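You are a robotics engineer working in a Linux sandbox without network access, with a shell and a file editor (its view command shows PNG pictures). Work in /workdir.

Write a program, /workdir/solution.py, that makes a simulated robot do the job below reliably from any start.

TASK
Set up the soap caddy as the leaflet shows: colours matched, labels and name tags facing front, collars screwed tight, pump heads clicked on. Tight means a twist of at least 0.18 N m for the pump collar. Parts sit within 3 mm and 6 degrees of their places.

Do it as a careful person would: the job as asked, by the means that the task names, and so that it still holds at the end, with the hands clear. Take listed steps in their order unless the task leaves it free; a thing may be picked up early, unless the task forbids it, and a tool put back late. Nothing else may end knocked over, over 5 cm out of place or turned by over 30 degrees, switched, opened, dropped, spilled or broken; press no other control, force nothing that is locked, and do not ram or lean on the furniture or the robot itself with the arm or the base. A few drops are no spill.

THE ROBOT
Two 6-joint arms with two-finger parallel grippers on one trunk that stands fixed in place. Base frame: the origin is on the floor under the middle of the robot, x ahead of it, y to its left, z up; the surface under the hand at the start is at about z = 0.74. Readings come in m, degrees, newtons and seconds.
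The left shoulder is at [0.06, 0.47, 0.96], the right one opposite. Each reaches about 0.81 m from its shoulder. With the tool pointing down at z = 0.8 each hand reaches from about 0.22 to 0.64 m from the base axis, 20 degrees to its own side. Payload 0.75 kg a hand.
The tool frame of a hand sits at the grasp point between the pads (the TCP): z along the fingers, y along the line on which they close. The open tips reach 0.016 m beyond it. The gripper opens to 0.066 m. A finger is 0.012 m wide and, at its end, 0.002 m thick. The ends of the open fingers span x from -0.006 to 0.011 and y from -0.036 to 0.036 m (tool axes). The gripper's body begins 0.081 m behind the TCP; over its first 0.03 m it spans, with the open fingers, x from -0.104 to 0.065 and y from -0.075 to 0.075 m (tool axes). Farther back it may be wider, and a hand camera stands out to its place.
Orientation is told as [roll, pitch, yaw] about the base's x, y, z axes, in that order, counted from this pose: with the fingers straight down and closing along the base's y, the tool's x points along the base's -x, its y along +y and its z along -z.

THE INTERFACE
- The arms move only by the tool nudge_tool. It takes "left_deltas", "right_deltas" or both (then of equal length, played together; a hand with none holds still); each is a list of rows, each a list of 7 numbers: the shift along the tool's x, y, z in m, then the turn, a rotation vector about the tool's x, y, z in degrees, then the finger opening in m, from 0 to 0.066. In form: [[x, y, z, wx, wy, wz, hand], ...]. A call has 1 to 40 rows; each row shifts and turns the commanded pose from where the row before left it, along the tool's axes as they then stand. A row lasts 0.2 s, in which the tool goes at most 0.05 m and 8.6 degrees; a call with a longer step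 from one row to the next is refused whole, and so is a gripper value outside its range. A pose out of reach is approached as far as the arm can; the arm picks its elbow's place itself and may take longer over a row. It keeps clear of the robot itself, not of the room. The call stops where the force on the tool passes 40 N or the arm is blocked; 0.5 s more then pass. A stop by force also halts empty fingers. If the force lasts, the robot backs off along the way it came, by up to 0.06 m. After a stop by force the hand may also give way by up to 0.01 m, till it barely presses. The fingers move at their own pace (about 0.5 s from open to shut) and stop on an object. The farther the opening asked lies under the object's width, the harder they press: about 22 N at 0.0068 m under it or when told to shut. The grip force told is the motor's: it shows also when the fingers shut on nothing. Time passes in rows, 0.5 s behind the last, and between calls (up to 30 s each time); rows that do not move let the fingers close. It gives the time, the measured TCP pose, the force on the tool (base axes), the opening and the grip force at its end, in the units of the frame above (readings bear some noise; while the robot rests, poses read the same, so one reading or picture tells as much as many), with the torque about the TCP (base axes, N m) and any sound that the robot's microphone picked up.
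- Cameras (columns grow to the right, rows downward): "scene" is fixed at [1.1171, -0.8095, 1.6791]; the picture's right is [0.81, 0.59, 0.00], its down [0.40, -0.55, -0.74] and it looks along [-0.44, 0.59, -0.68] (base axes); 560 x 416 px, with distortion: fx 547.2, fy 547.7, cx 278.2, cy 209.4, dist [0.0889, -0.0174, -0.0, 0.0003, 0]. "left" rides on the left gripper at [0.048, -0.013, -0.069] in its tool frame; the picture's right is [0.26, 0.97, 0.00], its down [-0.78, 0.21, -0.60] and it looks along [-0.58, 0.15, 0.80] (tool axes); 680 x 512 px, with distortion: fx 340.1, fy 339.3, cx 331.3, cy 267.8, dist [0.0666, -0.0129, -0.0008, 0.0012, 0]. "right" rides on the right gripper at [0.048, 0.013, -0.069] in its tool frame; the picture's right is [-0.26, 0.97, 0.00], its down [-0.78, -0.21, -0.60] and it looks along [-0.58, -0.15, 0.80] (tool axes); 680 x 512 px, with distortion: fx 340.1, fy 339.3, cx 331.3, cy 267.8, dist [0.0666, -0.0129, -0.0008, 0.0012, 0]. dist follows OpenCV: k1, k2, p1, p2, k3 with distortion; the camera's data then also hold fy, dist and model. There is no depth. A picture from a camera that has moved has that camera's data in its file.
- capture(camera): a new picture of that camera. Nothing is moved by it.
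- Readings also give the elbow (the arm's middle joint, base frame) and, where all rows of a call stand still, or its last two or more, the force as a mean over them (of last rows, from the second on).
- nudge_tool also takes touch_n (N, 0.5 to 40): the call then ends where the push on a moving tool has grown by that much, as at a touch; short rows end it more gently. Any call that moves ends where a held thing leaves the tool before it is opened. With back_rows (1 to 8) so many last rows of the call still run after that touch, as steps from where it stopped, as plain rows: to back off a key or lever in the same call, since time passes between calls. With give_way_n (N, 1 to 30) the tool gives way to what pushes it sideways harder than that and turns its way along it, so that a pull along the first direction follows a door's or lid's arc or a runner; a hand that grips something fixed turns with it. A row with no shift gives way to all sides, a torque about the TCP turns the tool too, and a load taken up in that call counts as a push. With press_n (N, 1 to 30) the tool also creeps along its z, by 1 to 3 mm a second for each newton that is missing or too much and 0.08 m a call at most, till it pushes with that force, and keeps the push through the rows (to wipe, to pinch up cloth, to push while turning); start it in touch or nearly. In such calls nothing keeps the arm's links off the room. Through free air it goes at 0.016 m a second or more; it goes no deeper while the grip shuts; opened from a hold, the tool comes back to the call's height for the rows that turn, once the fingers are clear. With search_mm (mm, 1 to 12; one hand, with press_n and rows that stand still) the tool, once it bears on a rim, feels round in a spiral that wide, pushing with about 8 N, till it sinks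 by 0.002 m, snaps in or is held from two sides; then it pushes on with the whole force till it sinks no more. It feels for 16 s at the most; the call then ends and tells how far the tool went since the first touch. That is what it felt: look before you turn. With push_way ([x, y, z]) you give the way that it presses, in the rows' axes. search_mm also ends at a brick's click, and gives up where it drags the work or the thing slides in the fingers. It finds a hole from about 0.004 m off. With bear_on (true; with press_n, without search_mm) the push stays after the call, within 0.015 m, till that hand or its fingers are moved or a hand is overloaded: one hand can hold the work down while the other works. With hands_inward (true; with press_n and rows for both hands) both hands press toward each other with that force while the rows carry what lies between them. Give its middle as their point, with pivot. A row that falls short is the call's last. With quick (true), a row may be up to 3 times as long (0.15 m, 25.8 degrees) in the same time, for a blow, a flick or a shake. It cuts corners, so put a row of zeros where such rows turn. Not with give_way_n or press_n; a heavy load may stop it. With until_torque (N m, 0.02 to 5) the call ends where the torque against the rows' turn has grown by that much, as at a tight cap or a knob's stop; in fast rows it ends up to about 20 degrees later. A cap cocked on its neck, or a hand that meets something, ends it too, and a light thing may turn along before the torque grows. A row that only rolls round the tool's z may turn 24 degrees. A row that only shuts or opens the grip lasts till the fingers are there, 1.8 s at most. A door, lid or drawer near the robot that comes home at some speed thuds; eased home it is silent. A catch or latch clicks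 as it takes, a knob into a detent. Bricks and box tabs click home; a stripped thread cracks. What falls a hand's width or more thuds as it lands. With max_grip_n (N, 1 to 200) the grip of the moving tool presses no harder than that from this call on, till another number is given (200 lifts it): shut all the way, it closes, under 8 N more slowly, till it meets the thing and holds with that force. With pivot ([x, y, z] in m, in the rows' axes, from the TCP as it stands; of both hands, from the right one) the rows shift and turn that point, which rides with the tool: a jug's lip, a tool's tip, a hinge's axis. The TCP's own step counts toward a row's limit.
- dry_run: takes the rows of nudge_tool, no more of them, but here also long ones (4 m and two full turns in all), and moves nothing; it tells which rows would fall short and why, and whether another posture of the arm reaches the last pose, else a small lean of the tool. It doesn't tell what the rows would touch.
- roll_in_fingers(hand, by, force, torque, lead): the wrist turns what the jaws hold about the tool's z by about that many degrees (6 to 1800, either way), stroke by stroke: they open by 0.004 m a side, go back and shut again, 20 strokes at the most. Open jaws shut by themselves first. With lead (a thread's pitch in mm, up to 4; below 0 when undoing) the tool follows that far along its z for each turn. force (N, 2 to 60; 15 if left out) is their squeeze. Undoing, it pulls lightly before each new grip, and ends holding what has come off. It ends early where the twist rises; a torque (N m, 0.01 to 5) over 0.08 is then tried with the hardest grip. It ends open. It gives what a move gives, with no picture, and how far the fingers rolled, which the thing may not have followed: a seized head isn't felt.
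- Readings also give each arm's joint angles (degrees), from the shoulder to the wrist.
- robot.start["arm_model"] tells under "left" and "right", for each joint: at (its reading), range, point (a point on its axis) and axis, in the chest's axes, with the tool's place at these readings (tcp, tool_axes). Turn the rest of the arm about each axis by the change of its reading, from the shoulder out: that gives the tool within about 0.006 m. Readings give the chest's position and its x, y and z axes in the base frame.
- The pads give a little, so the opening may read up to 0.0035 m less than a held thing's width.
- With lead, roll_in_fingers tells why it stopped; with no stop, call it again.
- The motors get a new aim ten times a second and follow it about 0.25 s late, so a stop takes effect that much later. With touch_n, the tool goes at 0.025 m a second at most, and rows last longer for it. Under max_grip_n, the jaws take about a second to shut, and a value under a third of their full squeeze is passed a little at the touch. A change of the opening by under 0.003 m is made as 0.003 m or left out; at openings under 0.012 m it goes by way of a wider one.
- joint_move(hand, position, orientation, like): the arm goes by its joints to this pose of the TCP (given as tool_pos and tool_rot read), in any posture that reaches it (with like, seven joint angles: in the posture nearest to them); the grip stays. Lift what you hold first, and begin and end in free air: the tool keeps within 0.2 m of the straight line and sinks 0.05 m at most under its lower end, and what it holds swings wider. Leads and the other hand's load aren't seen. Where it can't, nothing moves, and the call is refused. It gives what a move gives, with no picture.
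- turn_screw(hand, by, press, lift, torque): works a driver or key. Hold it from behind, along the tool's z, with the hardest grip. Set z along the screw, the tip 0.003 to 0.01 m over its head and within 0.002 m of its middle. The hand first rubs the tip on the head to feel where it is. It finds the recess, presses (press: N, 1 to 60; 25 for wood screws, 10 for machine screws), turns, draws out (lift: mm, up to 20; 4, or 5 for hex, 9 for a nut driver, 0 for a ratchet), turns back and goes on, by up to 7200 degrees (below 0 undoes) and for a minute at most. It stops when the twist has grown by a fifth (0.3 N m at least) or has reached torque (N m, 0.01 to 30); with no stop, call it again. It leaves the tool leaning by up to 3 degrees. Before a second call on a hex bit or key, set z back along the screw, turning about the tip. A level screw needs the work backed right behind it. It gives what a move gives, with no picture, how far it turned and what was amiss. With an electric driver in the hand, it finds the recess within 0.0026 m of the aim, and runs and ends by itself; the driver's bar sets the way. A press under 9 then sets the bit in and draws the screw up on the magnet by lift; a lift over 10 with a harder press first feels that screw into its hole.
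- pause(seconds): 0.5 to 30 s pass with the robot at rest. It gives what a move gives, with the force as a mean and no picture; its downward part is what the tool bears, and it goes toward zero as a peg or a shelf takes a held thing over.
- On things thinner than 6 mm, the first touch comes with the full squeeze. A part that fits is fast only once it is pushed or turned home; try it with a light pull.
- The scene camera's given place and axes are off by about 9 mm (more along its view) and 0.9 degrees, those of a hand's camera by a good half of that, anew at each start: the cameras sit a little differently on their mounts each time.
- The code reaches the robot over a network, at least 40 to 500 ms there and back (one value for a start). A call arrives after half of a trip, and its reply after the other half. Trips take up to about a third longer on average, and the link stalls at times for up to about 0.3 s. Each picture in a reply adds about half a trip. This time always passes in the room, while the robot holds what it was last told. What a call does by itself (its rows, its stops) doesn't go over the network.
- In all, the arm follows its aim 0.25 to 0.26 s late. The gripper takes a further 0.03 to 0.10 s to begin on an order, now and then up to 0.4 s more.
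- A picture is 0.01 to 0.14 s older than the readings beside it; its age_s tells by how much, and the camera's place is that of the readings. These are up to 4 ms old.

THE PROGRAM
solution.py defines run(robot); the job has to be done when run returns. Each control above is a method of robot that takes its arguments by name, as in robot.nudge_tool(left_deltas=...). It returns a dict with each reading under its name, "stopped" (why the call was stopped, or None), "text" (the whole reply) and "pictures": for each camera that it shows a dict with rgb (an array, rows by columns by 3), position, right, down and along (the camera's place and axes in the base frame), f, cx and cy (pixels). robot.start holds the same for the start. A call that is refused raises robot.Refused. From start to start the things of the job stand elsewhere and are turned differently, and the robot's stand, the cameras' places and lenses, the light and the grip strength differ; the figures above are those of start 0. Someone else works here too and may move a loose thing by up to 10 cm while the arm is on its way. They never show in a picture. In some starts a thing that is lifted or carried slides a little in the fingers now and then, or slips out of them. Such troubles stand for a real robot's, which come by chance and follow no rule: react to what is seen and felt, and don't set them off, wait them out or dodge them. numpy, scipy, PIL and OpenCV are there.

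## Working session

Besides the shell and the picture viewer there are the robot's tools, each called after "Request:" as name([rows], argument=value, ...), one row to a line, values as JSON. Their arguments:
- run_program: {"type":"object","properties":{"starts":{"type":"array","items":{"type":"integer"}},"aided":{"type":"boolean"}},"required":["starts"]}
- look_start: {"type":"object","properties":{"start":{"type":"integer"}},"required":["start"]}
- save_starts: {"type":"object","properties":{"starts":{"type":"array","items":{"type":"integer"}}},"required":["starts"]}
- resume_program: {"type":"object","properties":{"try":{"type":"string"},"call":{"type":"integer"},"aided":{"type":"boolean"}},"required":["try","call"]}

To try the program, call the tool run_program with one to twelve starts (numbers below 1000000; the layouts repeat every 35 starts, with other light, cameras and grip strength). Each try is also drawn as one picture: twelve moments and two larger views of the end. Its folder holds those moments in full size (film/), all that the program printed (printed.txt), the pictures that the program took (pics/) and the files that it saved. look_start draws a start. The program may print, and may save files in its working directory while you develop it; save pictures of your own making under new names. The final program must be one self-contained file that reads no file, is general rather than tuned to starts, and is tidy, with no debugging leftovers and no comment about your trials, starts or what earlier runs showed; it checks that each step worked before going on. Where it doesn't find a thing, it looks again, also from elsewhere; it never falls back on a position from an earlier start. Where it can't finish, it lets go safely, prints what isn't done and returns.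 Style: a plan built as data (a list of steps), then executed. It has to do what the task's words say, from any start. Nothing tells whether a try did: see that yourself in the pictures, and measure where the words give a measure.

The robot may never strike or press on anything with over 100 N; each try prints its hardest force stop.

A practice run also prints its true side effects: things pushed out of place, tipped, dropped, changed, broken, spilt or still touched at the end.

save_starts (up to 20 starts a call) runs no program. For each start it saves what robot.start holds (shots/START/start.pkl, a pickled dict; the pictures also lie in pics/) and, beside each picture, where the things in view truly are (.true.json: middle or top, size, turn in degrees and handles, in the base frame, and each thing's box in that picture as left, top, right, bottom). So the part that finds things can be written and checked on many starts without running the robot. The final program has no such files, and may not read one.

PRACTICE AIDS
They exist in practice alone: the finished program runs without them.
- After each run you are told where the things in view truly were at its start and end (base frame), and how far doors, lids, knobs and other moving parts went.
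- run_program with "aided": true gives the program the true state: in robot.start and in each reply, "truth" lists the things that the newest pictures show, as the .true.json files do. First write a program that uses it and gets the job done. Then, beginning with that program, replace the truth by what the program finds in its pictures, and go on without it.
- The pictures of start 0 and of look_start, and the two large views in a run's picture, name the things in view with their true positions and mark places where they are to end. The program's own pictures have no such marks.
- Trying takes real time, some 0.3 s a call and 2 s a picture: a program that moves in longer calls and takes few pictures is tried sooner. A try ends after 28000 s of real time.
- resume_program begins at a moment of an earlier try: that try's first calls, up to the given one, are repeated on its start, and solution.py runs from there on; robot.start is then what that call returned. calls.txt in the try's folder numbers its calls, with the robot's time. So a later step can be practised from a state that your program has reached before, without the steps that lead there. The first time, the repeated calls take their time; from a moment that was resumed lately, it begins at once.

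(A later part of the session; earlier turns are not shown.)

View /workdir/tmp/a.png

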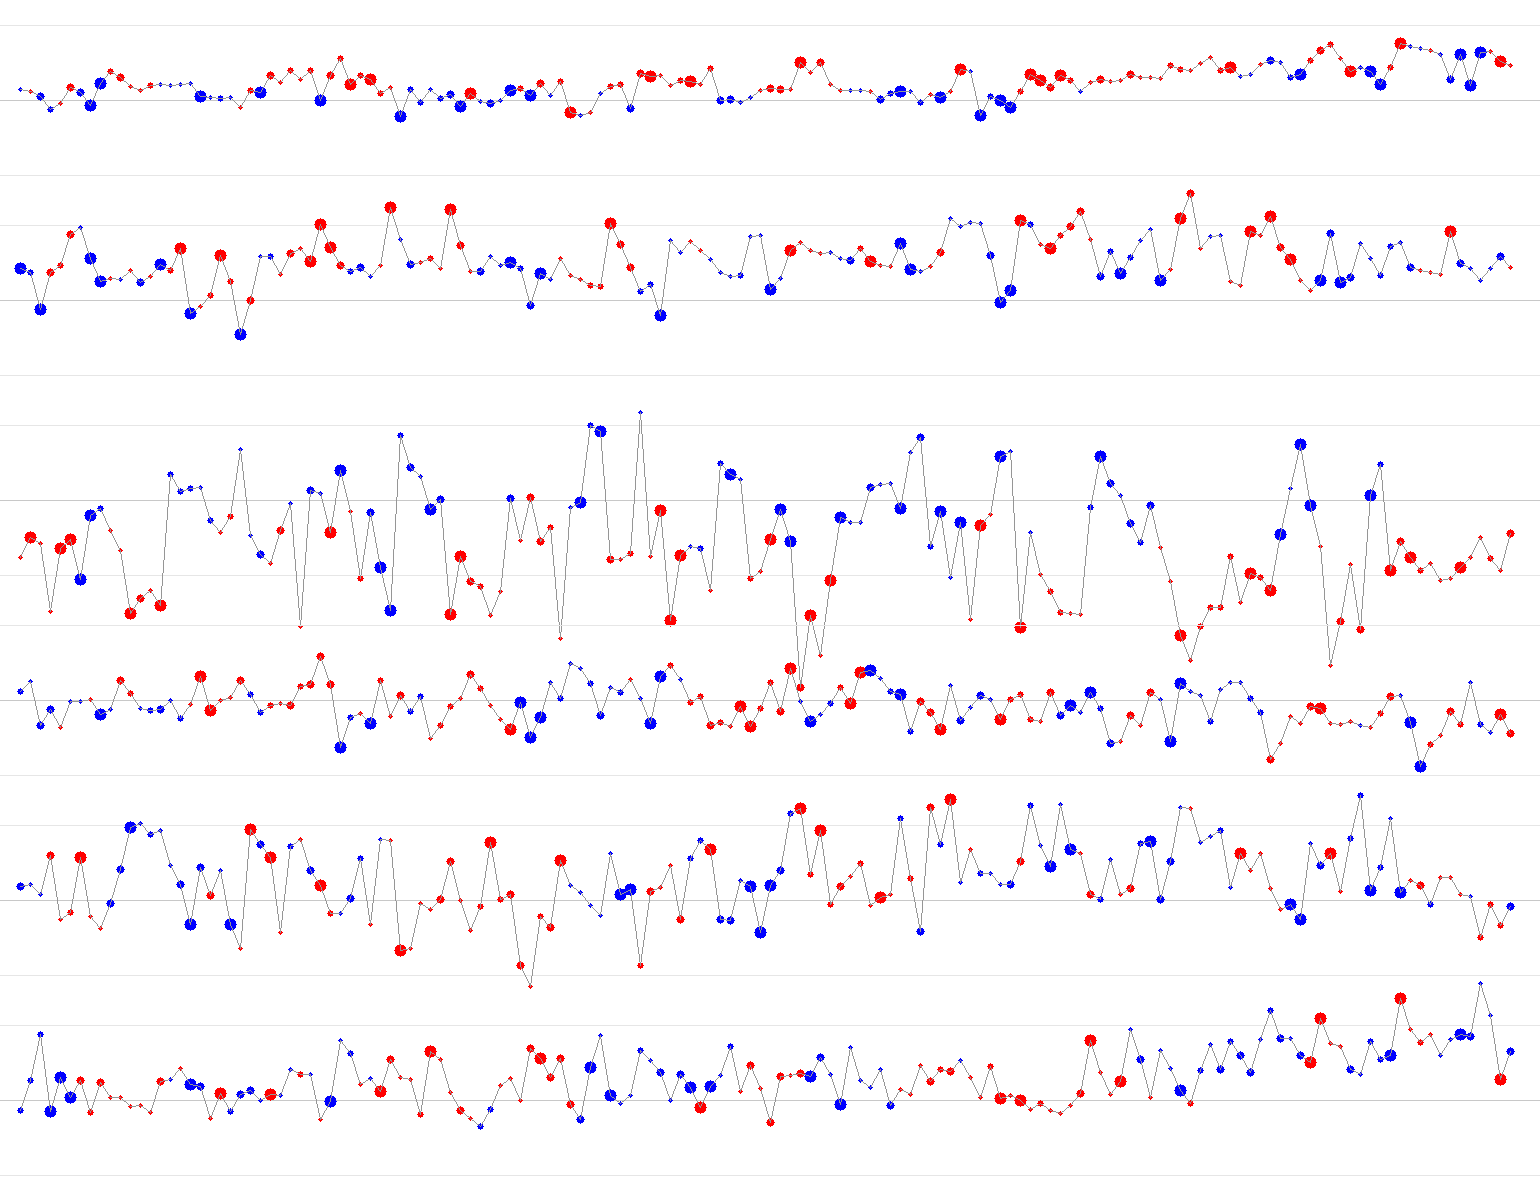

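```bash
cd /workdir && ls -la . dev exp tmp runs | head -120 && wc -l dev/*.py && cat build.sh
```

```text
.:
total 96
drwxr-xr-x 11 agent agent  4096 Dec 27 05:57 .
drwxr-xr-x 22 root  root   4096 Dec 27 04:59 ..
drwxr-xr-x  2 agent agent  4096 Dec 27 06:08 __pycache__
-rwxr-xr-x  1 agent agent   200 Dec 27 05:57 build.sh
drwxr-xr-x  2 agent agent  4096 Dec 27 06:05 dev
drwxr-xr-x  2 agent agent  4096 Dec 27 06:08 exp
drwxr-xr-x  3 agent agent  4096 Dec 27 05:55 old
drwxr-xr-x  2 agent agent  4096 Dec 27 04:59 pics
drwxr-xr-x 13 agent agent  4096 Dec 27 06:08 runs
drwxr-xr-x 37 agent agent  4096 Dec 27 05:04 shots
-rw-r--r--  1 agent agent 46072 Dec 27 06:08 solution.py
drwxr-xr-x  3 agent agent  4096 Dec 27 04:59 start0
drwxr-xr-x  2 agent agent  4096 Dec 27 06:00 tmp

dev:
total 68
drwxr-xr-x  2 agent agent 4096 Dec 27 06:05 .
drwxr-xr-x 11 agent agent 4096 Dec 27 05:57 ..
-rw-r--r--  1 agent agent 6545 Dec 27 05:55 a_geo.py
-rw-r--r--  1 agent agent 7163 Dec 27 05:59 b_pic.py
-rw-r--r--  1 agent agent 9072 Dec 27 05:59 c_belief.py
-rw-r--r--  1 agent agent 6617 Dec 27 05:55 d_kin.py
-rw-r--r--  1 agent agent 2549 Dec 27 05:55 e_parts.py
-rw-r--r--  1 agent agent 5892 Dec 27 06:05 f_arm.py
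-rw-r--r--  1 agent agent 3180 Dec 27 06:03 g_cell.py
-rw-r--r--  1 agent agent 4298 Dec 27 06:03 x_dbg.py

exp:
total 24
drwxr-xr-x  2 agent agent 4096 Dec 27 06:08 .
drwxr-xr-x 11 agent agent 4096 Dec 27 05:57 ..
-rw-r--r--  1 agent agent 2191 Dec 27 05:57 e5.py
-rw-r--r--  1 agent agent 1257 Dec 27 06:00 e6.py
-rw-r--r--  1 agent agent  806 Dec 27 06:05 e7.py
-rw-r--r--  1 agent agent  756 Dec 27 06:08 e8.py

runs:
total 52
drwxr-xr-x 13 agent agent 4096 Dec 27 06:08 .
drwxr-xr-x 11 agent agent 4096 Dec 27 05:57 ..
drwxr-xr-x  3 agent agent 4096 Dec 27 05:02 002_start1
drwxr-xr-x  4 agent agent 4096 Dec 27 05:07 004_start0
drwxr-xr-x  4 agent agent 4096 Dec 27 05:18 005_start7
drwxr-xr-x  4 agent agent 4096 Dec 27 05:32 006_start7
drwxr-xr-x  4 agent agent 4096 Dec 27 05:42 007_start7
drwxr-xr-x  4 agent agent 4096 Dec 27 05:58 008_start7
drwxr-xr-x  4 agent agent 4096 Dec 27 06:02 009_start7
drwxr-xr-x  4 agent agent 4096 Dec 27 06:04 010_start7
drwxr-xr-x  4 agent agent 4096 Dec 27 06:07 011_start7
drwxr-xr-x  4 agent agent 4096 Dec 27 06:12 012_start7
drwxr-xr-x  2 agent agent 4096 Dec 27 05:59 999_off

tmp:
total 15956
drwxr-xr-x  2 agent agent    4096 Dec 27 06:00 .
drwxr-xr-x 11 agent agent    4096 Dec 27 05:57 ..
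-rw-r--r--  1 agent agent     199 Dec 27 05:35 F.json
-rw-r--r--  1 agent agent    1627 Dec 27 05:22 G.json
-rw-r--r--  1 agent agent    1738 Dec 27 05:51 G2.json
-rw-r--r--  1 agent agent  118636 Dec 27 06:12 a.png
-rw-r--r--  1 agent agent    2505 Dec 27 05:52 ae.py
-rw-r--r--  1 agent agent 2670919 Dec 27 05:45 b.png
-rw-r--r--  1 agent agent    2228 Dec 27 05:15 c.py
-rw-r--r--  1 agent agent    9754 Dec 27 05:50 cams7.pkl
-rw-r--r--  1 agent agent    3361 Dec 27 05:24 fing.py
-rw-r--r--  1 agent agent    1996 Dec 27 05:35 fing2.py
-rw-r--r--  1 agent agent    2336 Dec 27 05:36 fing3.py
-rw-r--r--  1 agent agent    1567 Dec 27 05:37 fing4.py
-rw-r--r--  1 agent agent   32290 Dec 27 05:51 fit7.pkl
-rw-r--r--  1 agent agent  401046 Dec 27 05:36 fl.pkl
-rw-r--r--  1 agent agent    7389 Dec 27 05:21 geo.py
-rw-r--r--  1 agent agent    2619 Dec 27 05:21 geo2.py
-rw-r--r--  1 agent agent     569 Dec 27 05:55 lib.py
-rw-r--r--  1 agent agent 3296157 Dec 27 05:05 m0.png
-rw-r--r--  1 agent agent 3325602 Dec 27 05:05 m18.png
-rw-r--r--  1 agent agent 3104320 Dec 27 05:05 m26.png
-rw-r--r--  1 agent agent 3238610 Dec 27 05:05 m9.png
-rw-r--r--  1 agent agent     682 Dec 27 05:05 mont.py
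-rw-r--r--  1 agent agent    1142 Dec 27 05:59 ov.py
-rw-r--r--  1 agent agent    4211 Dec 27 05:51 pb.py
-rw-r--r--  1 agent agent    5470 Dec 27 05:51 pg.py
-rw-r--r--  1 agent agent     496 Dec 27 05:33 q1.py
-rw-r--r--  1 agent agent     461 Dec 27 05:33 q2.py
-rw-r--r--  1 agent agent     586 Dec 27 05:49 s1.py
-rw-r--r--  1 agent agent    1089 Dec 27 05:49 s2.py
-rw-r--r--  1 agent agent    1474 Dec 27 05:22 t1.py
-rw-r--r--  1 agent agent    1381 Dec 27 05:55 t2.py
-rw-r--r--  1 agent agent     832 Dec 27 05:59 t3.py
-rw-r--r--  1 agent agent    1568 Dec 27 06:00 t4.py
-rw-r--r--  1 agent agent    1070 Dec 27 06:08 t5.py
-rw-r--r--  1 agent agent     799 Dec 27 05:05 tr.py
-rw-r--r--  1 agent agent     305 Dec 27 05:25 v.py
  174 dev/a_geo.py
  132 dev/b_pic.py
  188 dev/c_belief.py
  139 dev/d_kin.py
   42 dev/e_parts.py
  120 dev/f_arm.py
   69 dev/g_cell.py
   77 dev/x_dbg.py
  941 total
#!/bin/bash
# build.sh [experiment file]
cd /workdir
if [ -n "$1" ]; then cat dev/[a-w]_*.py dev/x_dbg.py $1 > solution.py; else cat dev/[a-w]_*.py > solution.py; fi
python3 -m py_compile solution.py
```

```bash
cd /workdir && cat dev/a_geo.py dev/b_pic.py
```

```text
"""Sets up the soap caddy with two arms.

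Lengths are in millimetres. The world's frame lies on the table between the two trays, with x toward
the caddy's front. Every picture is matched against models of the parts and of the fingers, and one
Kalman filter keeps the poses of the parts and the calibration of the arms.
"""
import itertools

import cv2
import numpy as np
from scipy.linalg import block_diag
from scipy.spatial.transform import Rotation

# ---------------------------------------------------------------------- poses

UP = np.array([0.0, 0.0, 1.0])


def spin(vector):
    return cv2.Rodrigues(np.asarray(vector, float))[0]


def spin_of(matrix):
    return Rotation.from_matrix(matrix).as_rotvec()


def about(axis, degrees):
    return spin(np.eye(3)["xyz".index(axis)] * np.radians(degrees))


def pose(place=(0, 0, 0), axes=np.eye(3)):
    result = np.eye(4)
    result[:3, :3], result[:3, 3] = axes, place
    return result


def upright(x, y, z, yaw=0.0):
    return pose((x, y, z), about("z", yaw))


def inverse(frame):
    return pose(-frame[:3, :3].T @ frame[:3, 3], frame[:3, :3].T)


def carry(frame, points):
    return np.asarray(points) @ frame[:3, :3].T + frame[:3, 3]


def raised(frame, height):
    return pose(height * UP) @ frame


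def yaw_of(frame):
    return np.degrees(np.arctan2(frame[1, 0], frame[0, 0]))


def tilt_of(frame):
    return np.degrees(np.arccos(np.clip(frame[2, 2], -1, 1)))


def size(vector):
    return float(np.linalg.norm(vector))


def unit(vectors):
    vectors = np.asarray(vectors, float)
    return vectors / np.maximum(np.linalg.norm(vectors, axis=-1, keepdims=True), 1e-12)


def shifted(frame, step):
    """The frame after a step: a shift, and a turn about its own origin."""
    return pose(frame[:3, 3] + step[:3], spin(step[3:]) @ frame[:3, :3])


def step_between(start, end):
    return np.r_[end[:3, 3] - start[:3, 3], spin_of(end[:3, :3] @ start[:3, :3].T)]


def lever(origin, point):
    """Turns a step about an origin into the same step about another point."""
    matrix = np.eye(6)
    matrix[:3, 3:] = np.cross(np.eye(3), point - origin).T
    return matrix


def spread(shift, turn):
    """The covariance of a step from its doubts in millimetres and in degrees."""
    return np.diag(np.r_[np.broadcast_to(shift, 3), np.radians(np.broadcast_to(turn, 3))] ** 2)


# ---------------------------------------------------------------------- shapes

def rounded(half_x, half_y, radius, z, x=0.0, y=0.0):
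    """A rounded rectangle of 32 points, anticlockwise; a circle if all three sizes agree."""
    quarter = np.repeat(np.arange(4), 8)
    is_circle = radius >= max(half_x, half_y)
    angle = np.pi / 2 * (quarter + np.tile((np.arange(8) + 0.5) / 8 if is_circle else np.arange(8) / 7, 4))
    return np.c_[x + np.array([1, -1, -1, 1])[quarter] * (half_x - radius) + radius * np.cos(angle),
                 y + np.array([1, 1, -1, -1])[quarter] * (half_y - radius) + radius * np.sin(angle),
                 np.full(32, z)]


def circle(radius, z):
    return rounded(radius, radius, radius, z)


def turned(*profile):
    return [circle(radius, z) for radius, z in profile]


def prism(corners, low, high):
    return [np.c_[corners, np.full(len(corners), z)] for z in (low, high)]


def box(x0, x1, y0, y1, z0, z1):
    return prism([(x1, y1), (x0, y1), (x0, y0), (x1, y0)], z0, z1)


def facing(ring):
    return unit(np.cross(ring - ring.mean(0), np.roll(ring, -1, axis=0) - ring.mean(0)).sum(0))


class Shape:
    """Convex solids, each a stack of rings, and flat marks such as the rims of holes.

    A mark is a ring and a sign: 1 if its inside is the brighter side, -1 if it is the darker.
    """

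    def __init__(self, solids, marks=(), creases=False):
        edges, planes, self.first_plane = [], [], []
        self.solids = [np.array(rings, float) for rings in solids]
        for rings in self.solids:
            after = np.roll(rings, -1, axis=1)
            sides = unit(np.cross(after[:-1] - rings[1:], after[1:] - rings[:-1]))
            low, high = facing(rings[0]), facing(rings[-1])
            faces = np.concatenate([np.broadcast_to(-low, (1,) + rings[0].shape), sides,
                                    np.broadcast_to(high, (1,) + rings[0].shape)])
            edges.append(np.stack([rings, after, faces[:-1], faces[1:]], -2).reshape(-1, 4, 3))
            edges.append(np.stack([rings[:-1], rings[1:], sides, np.roll(sides, 1, 1)], -2).reshape(-1, 4, 3))
            normals = np.unique(np.vstack([-low, sides.reshape(-1, 3), high]).round(6), axis=0)
            self.first_plane.append(sum(map(len, planes)))
            planes.append(np.c_[normals, (normals @ rings.reshape(-1, 3).T).max(1)])
        signs = [np.zeros(sum(map(len, edges)))]
        for ring, sign in marks:
            face = np.broadcast_to(facing(ring), ring.shape)
            edges.append(np.stack([ring, np.roll(ring, -1, axis=0), face, face], -2))
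            signs.append(np.full(len(ring), sign))
        self.start, self.end, self.face_a, self.face_b = np.concatenate(edges).transpose(1, 0, 2)
        self.sign = np.concatenate(signs)
        self.is_line = (self.sign != 0) | (creases & ((self.face_a * self.face_b).sum(1) < 0.5))
        self.planes = np.vstack(planes)
        self.middle = (self.start.min(0) + self.start.max(0)) / 2
        self.radius = np.linalg.norm(self.start - self.middle, axis=1).max()

    def hides(self, points, eye, grow):
        """Which points lie in or behind the grown shape, seen from the eye (all in its own frame)."""
        way = points - eye
        nearest = np.clip(way @ (self.middle - eye) / (way * way).sum(1), 0, 1)
        close = np.linalg.norm(eye + nearest[:, None] * way - self.middle, axis=1) < self.radius + 3
        hidden = np.zeros(len(points), bool)
        if close.any():
            gap = self.planes[:, 3] + grow - self.planes[:, :3] @ eye
            rate = way[close] @ self.planes[:, :3].T
            rate[np.abs(rate) < 1e-9] = 1e-9
            when = gap / rate
            enter = np.maximum.reduceat(np.where(rate < 0, when, 0), self.first_plane, axis=1)
            leave = np.minimum.reduceat(np.where(rate > 0, when, 1), self.first_plane, axis=1)
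            hidden[close] = (enter < leave).any(1)
        return hidden

    def distance(self, points):
        """About how far points lie outside the shape; negative inside."""
        beyond = points @ self.planes[:, :3].T - self.planes[:, 3]
        return np.maximum.reduceat(beyond, self.first_plane, axis=1).min(1)


# ---------------------------------------------------------------------- pictures

BRIGHT = np.array([1.0, 0.0, 0.0])


class View:
    """A picture and its lens, prepared for measuring edges."""

    def __init__(self, picture):
        self.rgb = np.ascontiguousarray(picture["rgb"])
        self.size = np.array(self.rgb.shape[1::-1])
        self.focal = np.array([picture["f"], picture.get("fy", picture["f"])])
        self.centre = np.array([picture["cx"], picture["cy"]])
        self.dist = np.array(picture.get("dist", np.zeros(5)), float)
        u, _, v = np.linalg.svd(np.array([picture["right"], picture["down"], picture["along"]]).T)
        self.stated = pose(1000 * np.array(picture["position"]), u @ v)
        log = np.log(cv2.GaussianBlur(self.rgb.astype(np.float32), (0, 0), 0.7) + 30)
        red, green, blue = log.transpose(2, 0, 1)
        self.tones = np.dstack([(red + green + blue) / 3, red - green, blue - green])
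        self.slopes = {}

    def project(self, points):
        """Pixels of points given in the camera's frame."""
        flat = np.clip(points[..., :2] / np.maximum(points[..., 2:], 0.1), -1.4, 1.4)
        x, y = flat[..., 0], flat[..., 1]
        k1, k2, p1, p2, k3 = self.dist
        r2 = x * x + y * y
        gain = 1 + r2 * (k1 + r2 * (k2 + r2 * k3))
        return self.centre + self.focal * np.stack([x * gain + 2 * p1 * x * y + p2 * (r2 + 2 * x * x),
                                                    y * gain + p1 * (r2 + 2 * y * y) + 2 * p2 * x * y], -1)

    def rays(self, pixels):
        """Directions of pixels in the camera's frame."""
        matrix = np.array([[self.focal[0], 0, self.centre[0]], [0, self.focal[1], self.centre[1]], [0, 0, 1]])
        flat = cv2.undistortPoints(np.array(pixels, float).reshape(-1, 1, 2), matrix, self.dist).reshape(-1, 2)
        return np.c_[flat, np.ones(len(flat))]

    def shows(self, pixels, border=3):
        return ((pixels > border) & (pixels < self.size - 1 - border)).all(-1)

    def slope(self, blur):
        """Gradients of the three tones along columns and rows, at a scale."""
        if blur not in self.slopes:
            soft = cv2.GaussianBlur(self.tones, (0, 0), blur)
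            self.slopes[blur] = [cv2.Sobel(soft, cv2.CV_32F, *order) * blur / 8 for order in ((1, 0), (0, 1))]
        return self.slopes[blur]


def sample(image, pixels):
    flat = pixels.reshape(-1, pixels.shape[-2], 2).astype(np.float32)
    return cv2.remap(image, flat[..., 0], flat[..., 1], cv2.INTER_LINEAR,
                     borderMode=cv2.BORDER_REPLICATE).reshape(pixels.shape[:-1] + (3,))


class Outline:
    """Points on the edges of a shape that a view shows, with each edge's normal in the picture."""

    def __init__(self, view, shape, tone, frame, screens=(), spacing=4.0, border=3):
        """tone: in what the shape stands out, or None; frame: the shape in the camera's frame;
        screens: (shape, frame, margin) of what may hide it."""
        eye = inverse(frame)[:3, 3]
        sight = eye - shape.start
        front_a, front_b = (shape.face_a * sight).sum(1) > 0, (shape.face_b * sight).sum(1) > 0
        edge = np.flatnonzero((front_a != front_b) | (front_a & shape.is_line))
        ends = [view.project(carry(frame, corners[edge])) for corners in (shape.start, shape.end)]
        marks = np.floor(np.cumsum(np.r_[0.5, np.linalg.norm(ends[1] - ends[0], axis=1) / spacing])).astype(int)
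        count = np.diff(marks)
        pick = np.repeat(np.arange(len(edge)), count)
        along = (np.arange(len(pick)) - marks[pick] + 0.5) / np.maximum(count[pick], 1)
        edge = edge[pick]
        run = (shape.end - shape.start)[edge]
        points = shape.start[edge] + along[:, None] * run
        seen = carry(frame, points)
        keep = (seen[:, 2] > 15) & view.shows(view.project(seen), border)
        keep[keep] = ~shape.hides(points[keep], eye, -0.2)
        is_rim = (front_a != front_b)[edge]
        outward = unit(np.cross(run, points - eye))
        bulge = np.where(shape.sign[edge, None] != 0, np.cross(run, shape.face_a[edge]),
                         (shape.face_a + shape.face_b)[edge])
        outward *= np.where((outward * bulge).sum(1) < 0, -1, 1)[:, None]
        rim = keep & is_rim
        keep[rim] = ~shape.hides(eye + 3 * (points + 0.5 * outward - eye)[rim], eye, 0.0)
        for screen, screen_frame, margin in screens:
            if keep.any():
                back = inverse(screen_frame)
                keep[keep] = ~screen.hides(carry(back, seen[keep]), back[:3, 3], margin)
        self.view, self.seen, self.origin = view, seen[keep], frame[:3, 3]
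        self.pixels = view.project(self.seen)
        flow = np.stack([view.project(self.seen + 0.01 * axis) - self.pixels for axis in np.eye(3)], -1) / 0.01
        normals = unit(np.einsum("nij,nj->ni", flow, run[keep] @ frame[:3, :3].T))[:, ::-1] * [1, -1]
        gain = np.einsum("ni,nij,nj->n", normals, flow, outward[keep] @ frame[:3, :3].T)
        self.normals = normals * np.where(gain < 0, -1, 1)[:, None]
        self.flow = np.concatenate([flow, np.cross((self.seen - self.origin)[:, None], flow)], -1)
        self.pull = np.einsum("ni,nij->nj", self.normals, self.flow)
        self.tone = shape.sign[edge[keep], None] * BRIGHT
        if tone is not None:
            self.tone[is_rim[keep]] = tone

    def __len__(self):
        return len(self.seen)

    def strength(self, slope):
        """How well slopes of the tones (..., point, tone), taken outward, suit each edge."""
        signed = np.maximum(-(slope * self.tone).sum(-1), 0)
        return np.where(self.tone.any(1), signed, np.sqrt((slope * slope).sum(-1)))

    def peaks(self, reach):
        """The edges found across each point: their offsets in pixels and their weights (else zero)."""
        lines = self.pixels + np.arange(-reach - 1, reach + 2)[:, None, None] * self.normals
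        tangent = self.normals[:, ::-1] * [1, -1]
        tones = np.mean([sample(self.view.tones, lines + k * tangent) for k in (-2, -1, 0, 1, 2)], axis=0)
        strength = self.strength((tones[2:] - tones[:-2]) / 2).T
        left, mid, right = strength[:, :-2], strength[:, 1:-1], strength[:, 2:]
        found = (mid > left) & (mid >= right) & (mid > 0.012)
        shift = 0.5 * (left - right) / np.where(found, left - 2 * mid + right, -1)
        return (np.arange(1 - reach, reach) + np.where(found, shift, 0),
                np.where(found, mid * mid / (mid * mid + 0.04 ** 2), 0))

    def match(self, tolerance=1.5):
        """The share of the outline that the picture bears out."""
        if not len(self):
            return 0.0
        offsets, weights = self.peaks(4)
        return float((np.minimum(2 * weights, 1) * (np.abs(offsets) < tolerance)).max(1).mean())

    def scores(self, pixels, blur):
        """How many of the outline's points lie on edges, for each of several sets of pixels."""
        across, down = (sample(image, pixels) for image in self.view.slope(blur))
        strength = self.strength(across * self.normals[:, :1] + down * self.normals[:, 1:])
        return (strength / (strength + 0.06) * self.view.shows(pixels)).sum(-1)
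```

```bash
cd /workdir && cat dev/c_belief.py dev/d_kin.py
```

```text
# ---------------------------------------------------------------------- what is known, and how well

class Belief:
    """The bodies whose poses are estimated, and the joint covariance of their errors."""

    def __init__(self):
        self.bodies, self.doubt = [], np.zeros((0, 0))

    def add(self, body, doubt):
        body.span = slice(len(self.doubt), len(self.doubt) + len(doubt))
        self.bodies.append(body)
        self.doubt = block_diag(self.doubt, doubt)

    def keep(self):
        return self.doubt.copy(), [dict(vars(body)) for body in self.bodies]

    def restore(self, kept):
        self.doubt = kept[0].copy()
        for body, state in zip(self.bodies, kept[1]):
            vars(body).update(state)

    def correct(self, step):
        for body in self.bodies:
            if step[body.span].any():
                body.correct(step[body.span])

    def rewrite(self, span, rows, noise):
        """Make a part of the errors a linear mix of all of them, plus fresh noise."""
        cross = rows @ self.doubt
        self.doubt[span], self.doubt[:, span] = cross, cross.T
        self.doubt[span, span] = cross @ rows.T + noise

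    def measure(self, rows, misses, noise):
        """Take in measurements that are linear in the errors."""
        cross = self.doubt @ rows.T
        gain = np.linalg.solve(rows @ cross + noise, cross.T).T
        self.correct(gain @ misses)
        self.doubt -= gain @ cross.T
        self.doubt = (self.doubt + self.doubt.T) / 2


class Body:
    """Something with an estimated pose in the frame of its parent, or of the world if it has none."""

    def __init__(self, belief, parent, local, doubt, shape=None, tone=None):
        self.belief, self.parent, self.local, self.shape, self.tone = belief, parent, local, shape, tone
        belief.add(self, doubt)

    @property
    def frame(self):
        return self.parent.frame @ self.local if self.parent else self.local

    def correct(self, step):
        self.local = shifted(self.local, step)

    def own_rows(self):
        return np.eye(6)

    def rows(self, point):
        """How the belief's errors shift a point of this body, and turn the body, in the world's axes."""
        rows = self.parent.rows(point) if self.parent else np.zeros((6, len(self.belief.doubt)))
        axes = np.kron(np.eye(2), self.parent.frame[:3, :3]) if self.parent else np.eye(6)
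        rows[:, self.span] += lever(self.frame[:3, 3], point) @ axes @ self.own_rows()
        return rows

    def rows_against(self, other, point=None):
        """The same for the motion against another body or the world, in that body's axes."""
        point = self.frame[:3, 3] if point is None else point
        if other is None:
            return self.rows(point)
        return np.kron(np.eye(2), other.frame[:3, :3].T) @ (self.rows(point) - other.rows(point))

    def doubt_against(self, other):
        """How far, as a standard deviation, the body's outskirts may be off."""
        rows = self.rows_against(other, carry(self.frame, self.shape.middle))
        rows[3:] *= 0.6 * self.shape.radius
        return np.sqrt(np.abs(np.linalg.eigvalsh(rows @ self.belief.doubt @ rows.T)[-1]))

    def attach(self, parent):
        """Let the body ride on another from now on, where it is."""
        self.belief.rewrite(self.span, self.rows_against(parent), 0.0)
        self.parent, self.local = parent, inverse(parent.frame) @ self.frame if parent else self.frame

    def put(self, parent, local, doubt):
        """Forget what was known of the body and start again."""
        self.parent, self.local = parent, local
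        self.belief.rewrite(self.span, np.zeros((6, len(self.belief.doubt))), doubt)

    def loosen(self, doubt, centre=None):
        """The body may have moved about a point of its own: the doubt is in its parent's axes."""
        arm = np.eye(6) if centre is None else lever(carry(self.local, centre), self.local[:3, 3])
        self.belief.doubt[self.span, self.span] += arm @ doubt @ arm.T

    def rides_on(self, other):
        return self.parent is not None and (self.parent is other or self.parent.rides_on(other))


class Shot:
    """A view, the body of its camera, and the bodies that may hide others in it."""

    def __init__(self, view, camera, screens=()):
        self.view, self.camera, self.screens = view, camera, list(screens)

    def may_show(self, body):
        middle = carry(inverse(self.camera.frame) @ body.frame, body.shape.middle)
        half_view = self.view.size / 2 / self.view.focal
        return (np.abs(middle[:2]) - 1.1 * half_view * middle[2] < 1.5 * body.shape.radius).all()

    def outline(self, body, frame=None, spacing=4.0, whole=False):
        """The body's outline; if whole, also where it is hidden or beyond the picture's border."""
        back = inverse(self.camera.frame)
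        screens = [(other.shape, back @ other.frame, margin) for other, margin in self.screens if other is not body]
        return Outline(self.view, body.shape, body.tone, back @ (body.frame if frame is None else frame),
                       [] if whole else screens, spacing, -1e4 if whole else 3)

    def outlines(self, bodies, spacing):
        """The outlines that show, and how the belief's errors move their bodies before the camera."""
        found = [(self.outline(body, spacing=spacing), body) for body in bodies]
        return [(outline, body.rows_against(self.camera)) for outline, body in found if len(outline) >= 4]


def pixel_modes(belief, outlines):
    """The ways in which the belief lets outlines move, largest first: their sizes in pixels, and for one
    standard deviation of each the shifts of the pixels and the step of the belief."""
    rows = np.vstack([moves for _, moves in outlines])
    cross = belief.doubt @ rows.T
    values, vectors = np.linalg.eigh(rows @ cross)
    values, vectors = values[values > 1e-10], vectors[:, values > 1e-10]
    root = vectors * np.sqrt(values)
    shifts = [outline.flow @ root[6 * k:6 * k + 6] for k, (outline, _) in enumerate(outlines)]
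    flat = np.vstack(shifts).reshape(-1, len(values))
    powers, modes = np.linalg.eigh(2 * flat.T @ flat / len(flat))
    modes = modes[:, ::-1]
    return (np.sqrt(np.abs(powers[::-1])), [shift @ modes for shift in shifts],
            cross @ (vectors / np.sqrt(values)) @ modes)


def search(belief, shot, bodies):
    """The step of the belief that best lays the bodies' outlines on the picture, from a coarse grid."""
    outlines = shot.outlines(bodies, 9.0 if len(bodies) > 1 else 5.0)
    if not outlines:
        return np.zeros(len(belief.doubt))
    sizes, shifts, steps = pixel_modes(belief, outlines)
    sizes = sizes[:3][sizes[:3] > 1.5]
    if not len(sizes):
        return np.zeros(len(belief.doubt))
    pitch = max(3.0, (np.prod(6 * sizes) / 5000) ** (1 / len(sizes)))
    axes = [np.arange(-int(3 * s / pitch), int(3 * s / pitch) + 1) * pitch / s for s in sizes]
    grid = np.stack(np.meshgrid(*axes), -1).reshape(-1, len(sizes))
    grid = grid[(grid ** 2).sum(1) < 11]
    score = sum(outline.scores(outline.pixels + np.einsum("nim,gm->gni", shift[..., :len(sizes)], grid),
                               2.0 if pitch < 5 else 3.0) for (outline, _), shift in zip(outlines, shifts))
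    return steps[:, :len(sizes)] @ grid[(score * (1 - 0.015 * (grid ** 2).sum(1))).argmax()]


def adjust(belief, shot, bodies, widths, start=None):
    """Correct the belief till the bodies' outlines lie on the picture's edges.

    widths: how far off an edge may be, in pixels, round by round; start: a first step to begin from.
    """
    moved = np.zeros(len(belief.doubt)) if start is None else start
    belief.correct(moved)
    for width in widths:
        outlines = shot.outlines(bodies, 4.0 if width < 3 else 7.0)
        if not outlines:
            return
        peaks = [outline.peaks(int(2.5 * width + 2)) for outline, _ in outlines]
        rows = np.vstack([moves for _, moves in outlines])
        cross = belief.doubt @ rows.T
        prior, so_far = rows @ cross, rows @ moved
        step = np.zeros(len(rows))
        for _ in range(5):
            normals, pulls = [], []
            for (outline, _), (offsets, weights), own in zip(outlines, peaks, step.reshape(-1, 6)):
                miss = offsets - (outline.pull @ own)[:, None]
                share = weights * np.exp(-0.5 * (miss / width) ** 2)
                share /= (share.sum(1, keepdims=True) + 0.15) * 3 * width ** 2
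                normals.append(outline.pull.T @ (outline.pull * share.sum(1)[:, None]))
                pulls.append(outline.pull.T @ (share * offsets).sum(1))
            normal = block_diag(*normals)
            force = np.linalg.solve(np.eye(len(rows)) + normal @ prior, np.concatenate(pulls) + normal @ so_far)
            step = prior @ force - so_far
        belief.correct(cross @ force - moved)
        moved = cross @ force
    belief.doubt -= cross @ np.linalg.solve(2 * np.eye(len(rows)) + normal @ prior, normal @ cross.T)
    belief.doubt = (belief.doubt + belief.doubt.T) / 2


# ---------------------------------------------------------------------- the arms' geometry

SIGN = {"right": 1, "left": -1}
UPPER_ARM, FOREARM, HAND = 305.94, 300.0, 199.7
ELBOW_BEND = np.radians(78.69)
JOINT_AXIS = (2, 1, 1, 0, 1, 0)
TOOL_DOWN = np.diag([-1.0, 1.0, -1.0])
TOOL_IN_LINK = pose((HAND, 0, 0), about("y", 90))


def chain(joints):
    """The frames of the six links and of the tool, from the shoulder."""
    angles = joints + np.array([0, -ELBOW_BEND, ELBOW_BEND - np.pi / 2, 0, 0, 0])
    frame, frames = np.eye(4), []
    for angle, axis, length in zip(angles, JOINT_AXIS, (0, 0, UPPER_ARM, FOREARM, 0, 0)):
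        frame = frame @ pose((length, 0, 0), spin(np.eye(3)[axis] * angle))
        frames.append(frame)
    return frames + [frame @ TOOL_IN_LINK]


def jacobian(frames):
    """How the joints shift the tool (rows 0-2) and turn it (rows 3-5)."""
    axes = np.array([frame[:3, axis] for frame, axis in zip(frames, JOINT_AXIS)])
    return np.c_[np.cross(axes, frames[6][:3, 3] - np.array([frame[:3, 3] for frame in frames[:6]])), axes].T


def joints_for(tools):
    """The joint angles for tool poses (from the shoulder), and the distances to the wrist that they ask for."""
    wrist = tools[..., :3, 3] - HAND * tools[..., :3, 2]
    span = np.linalg.norm(wrist, axis=-1)
    reach = np.clip(span, 100, UPPER_ARM + FOREARM - 1e-3)
    waist, slope = np.arctan2(wrist[..., 1], wrist[..., 0]), np.arcsin(wrist[..., 2] / span)
    upper = slope + np.arccos((UPPER_ARM ** 2 + reach ** 2 - FOREARM ** 2) / (2 * UPPER_ARM * reach))
    lower = slope - np.arccos((FOREARM ** 2 + reach ** 2 - UPPER_ARM ** 2) / (2 * FOREARM * reach))
    along = np.stack([np.cos(waist) * np.cos(lower), np.sin(waist) * np.cos(lower), np.sin(lower)], -1)
    across = np.stack([-np.sin(waist), np.cos(waist), 0 * waist], -1)
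    hand = np.stack([along, across, np.cross(along, across)], -2) @ tools[..., :3, :3] @ TOOL_IN_LINK[:3, :3].T
    shoulder = ELBOW_BEND - upper
    return np.stack([waist, shoulder, np.pi / 2 - shoulder - lower, np.arctan2(hand[..., 1, 0], -hand[..., 2, 0]),
                     np.arccos(np.clip(hand[..., 0, 0], -1, 1)), np.arctan2(hand[..., 0, 1], hand[..., 0, 2])],
                    -1), span


def leaning(tilt, azimuth, camera_up):
    """Tool axes with the wrist tilted away from the vertical, toward an azimuth (degrees)."""
    return about("z", azimuth - 180) @ about("y", -tilt) @ TOOL_DOWN @ about("z", 180 if camera_up else 0)


def shoulder_of(side):
    return pose((60, -470 * SIGN[side], 960))


def read_tool(side, reply):
    turn = Rotation.from_euler("xyz", reply[side + "_tool_rot"], degrees=True).as_matrix()
    return pose(1000 * np.array(reply[side + "_tool_pos"]), turn @ TOOL_DOWN)


def read_joints(side, reply):
    """Joint angles from a reply, sharpened by its finer reading of the tool's pose."""
    sign = SIGN[side]
    joints = np.radians(np.array(reply[side + "_joint angles"])[[0, 1, 3, 4, 5, 6]] * [sign, 1, 1, sign, 1, sign])
    frames = chain(joints)
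    miss = step_between(frames[6], inverse(shoulder_of(side)) @ read_tool(side, reply))
    weight = np.repeat([0.012, 1.0], 3)
    rows = np.vstack([jacobian(frames) * weight[:, None], np.eye(6)])
    return joints + np.linalg.lstsq(rows, np.r_[miss * weight, np.zeros(6)], rcond=None)[0]


class Linkage(Body):
    """An arm's end in its shoulder's frame. What is estimated are the errors of the joints' readings:
    a constant, a sine and a cosine of the angle, and a slack that changes as the joint moves."""

    SLACK = np.radians([0.03, 0.04, 0.06, 0.2, 0.25, 0.1])

    def __init__(self, belief, shoulder, joints):
        sigmas = np.r_[np.radians([1, 1, 1, 2.5, 2.5, 2.5] + [0.3] * 12), self.SLACK]
        self.joints, self.errors, self.belief, self.parent = joints, np.zeros(24), belief, shoulder
        self.update()
        belief.add(self, np.diag(sigmas ** 2))

    @staticmethod
    def terms(joints):
        return np.stack([np.ones_like(joints), np.sin(joints), np.cos(joints), np.ones_like(joints)], -2)

    def true_joints(self, joints):
        return joints + (self.terms(joints) * self.errors.reshape(4, 6)).sum(-2)

    def update(self):
        self.frames = chain(self.true_joints(self.joints))
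        self.local = self.frames[6]

    def correct(self, step):
        self.errors = self.errors + step
        self.update()

    def own_rows(self):
        return (jacobian(self.frames)[:, None] * self.terms(self.joints)).reshape(6, 24)

    def moved_to(self, joints):
        memory = np.exp(-np.degrees(np.abs(joints - self.joints)) / 3 - 0.05)
        span = slice(self.span.stop - 6, self.span.stop)
        rows = np.zeros((6, len(self.belief.doubt)))
        rows[:, span] = np.diag(memory)
        self.belief.rewrite(span, rows, np.diag((1 - memory ** 2) * self.SLACK ** 2))
        self.joints, self.errors = joints, self.errors * np.r_[np.ones(18), memory]
        self.update()


# ---------------------------------------------------------------------- the gripper and its camera

OPEN = 66.0
FINGERTIP = np.array([3.5, 0.0, 15.8])
BLADE = ((-60, 7.1, 33.6, -27.8, 24.1), (15.8, 0, 2.3, -1.4, 8.36))
KNUCKLE = ((-66, 7.9, 31, 0, 26), (-46, 5.8, 27, 0, 26), (-38, 5, 25, 0, 22.5), (-32, 4.4, 22, 0, 17))


def fingers(opening, pieces=(BLADE, KNUCKLE)):
    """Both fingers in the tool's frame. A piece lists sections: z, inner and outer y, low and high x."""
    return Shape([[[(x, way * (opening / 2 + y), z)
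                    for x, y in [(high, outer), (0.8 * low, outer), (low, inner), (high, inner)][::way]]
                   for z, inner, outer, low, high in piece] for piece in pieces for way in (1, -1)])


def fit_mount(view, stated, opening):
    """Where a hand's camera truly sits in the tool's frame, from the open fingers that it sees."""
    belief = Belief()
    blades = Body(belief, None, np.eye(4), spread(0, 0), fingers(opening, [BLADE]), -BRIGHT)
    knuckles = Body(belief, None, np.eye(4), spread(0, 0), fingers(opening, [KNUCKLE]))
    camera = Body(belief, None, stated, spread(4, 0.35))
    shot = Shot(view, camera, [(knuckles, 3.0)])
    outline = shot.outline(blades, spacing=9.0)
    shifts = np.stack(np.meshgrid(*[np.arange(-12.0, 13)] * 3), -1).reshape(-1, 3)
    score = outline.scores(view.project(outline.seen - shifts[:, None]), 3.0) * (1 - 6e-4 * (shifts ** 2).sum(1))
    start = np.zeros(len(belief.doubt))
    start[camera.span][:3] = stated[:3, :3] @ shifts[score.argmax()]
    adjust(belief, shot, [blades], (8, 6, 4, 3, 2, 1.5, 1), start)
    return camera.frame, shot.outline(blades).match()
```

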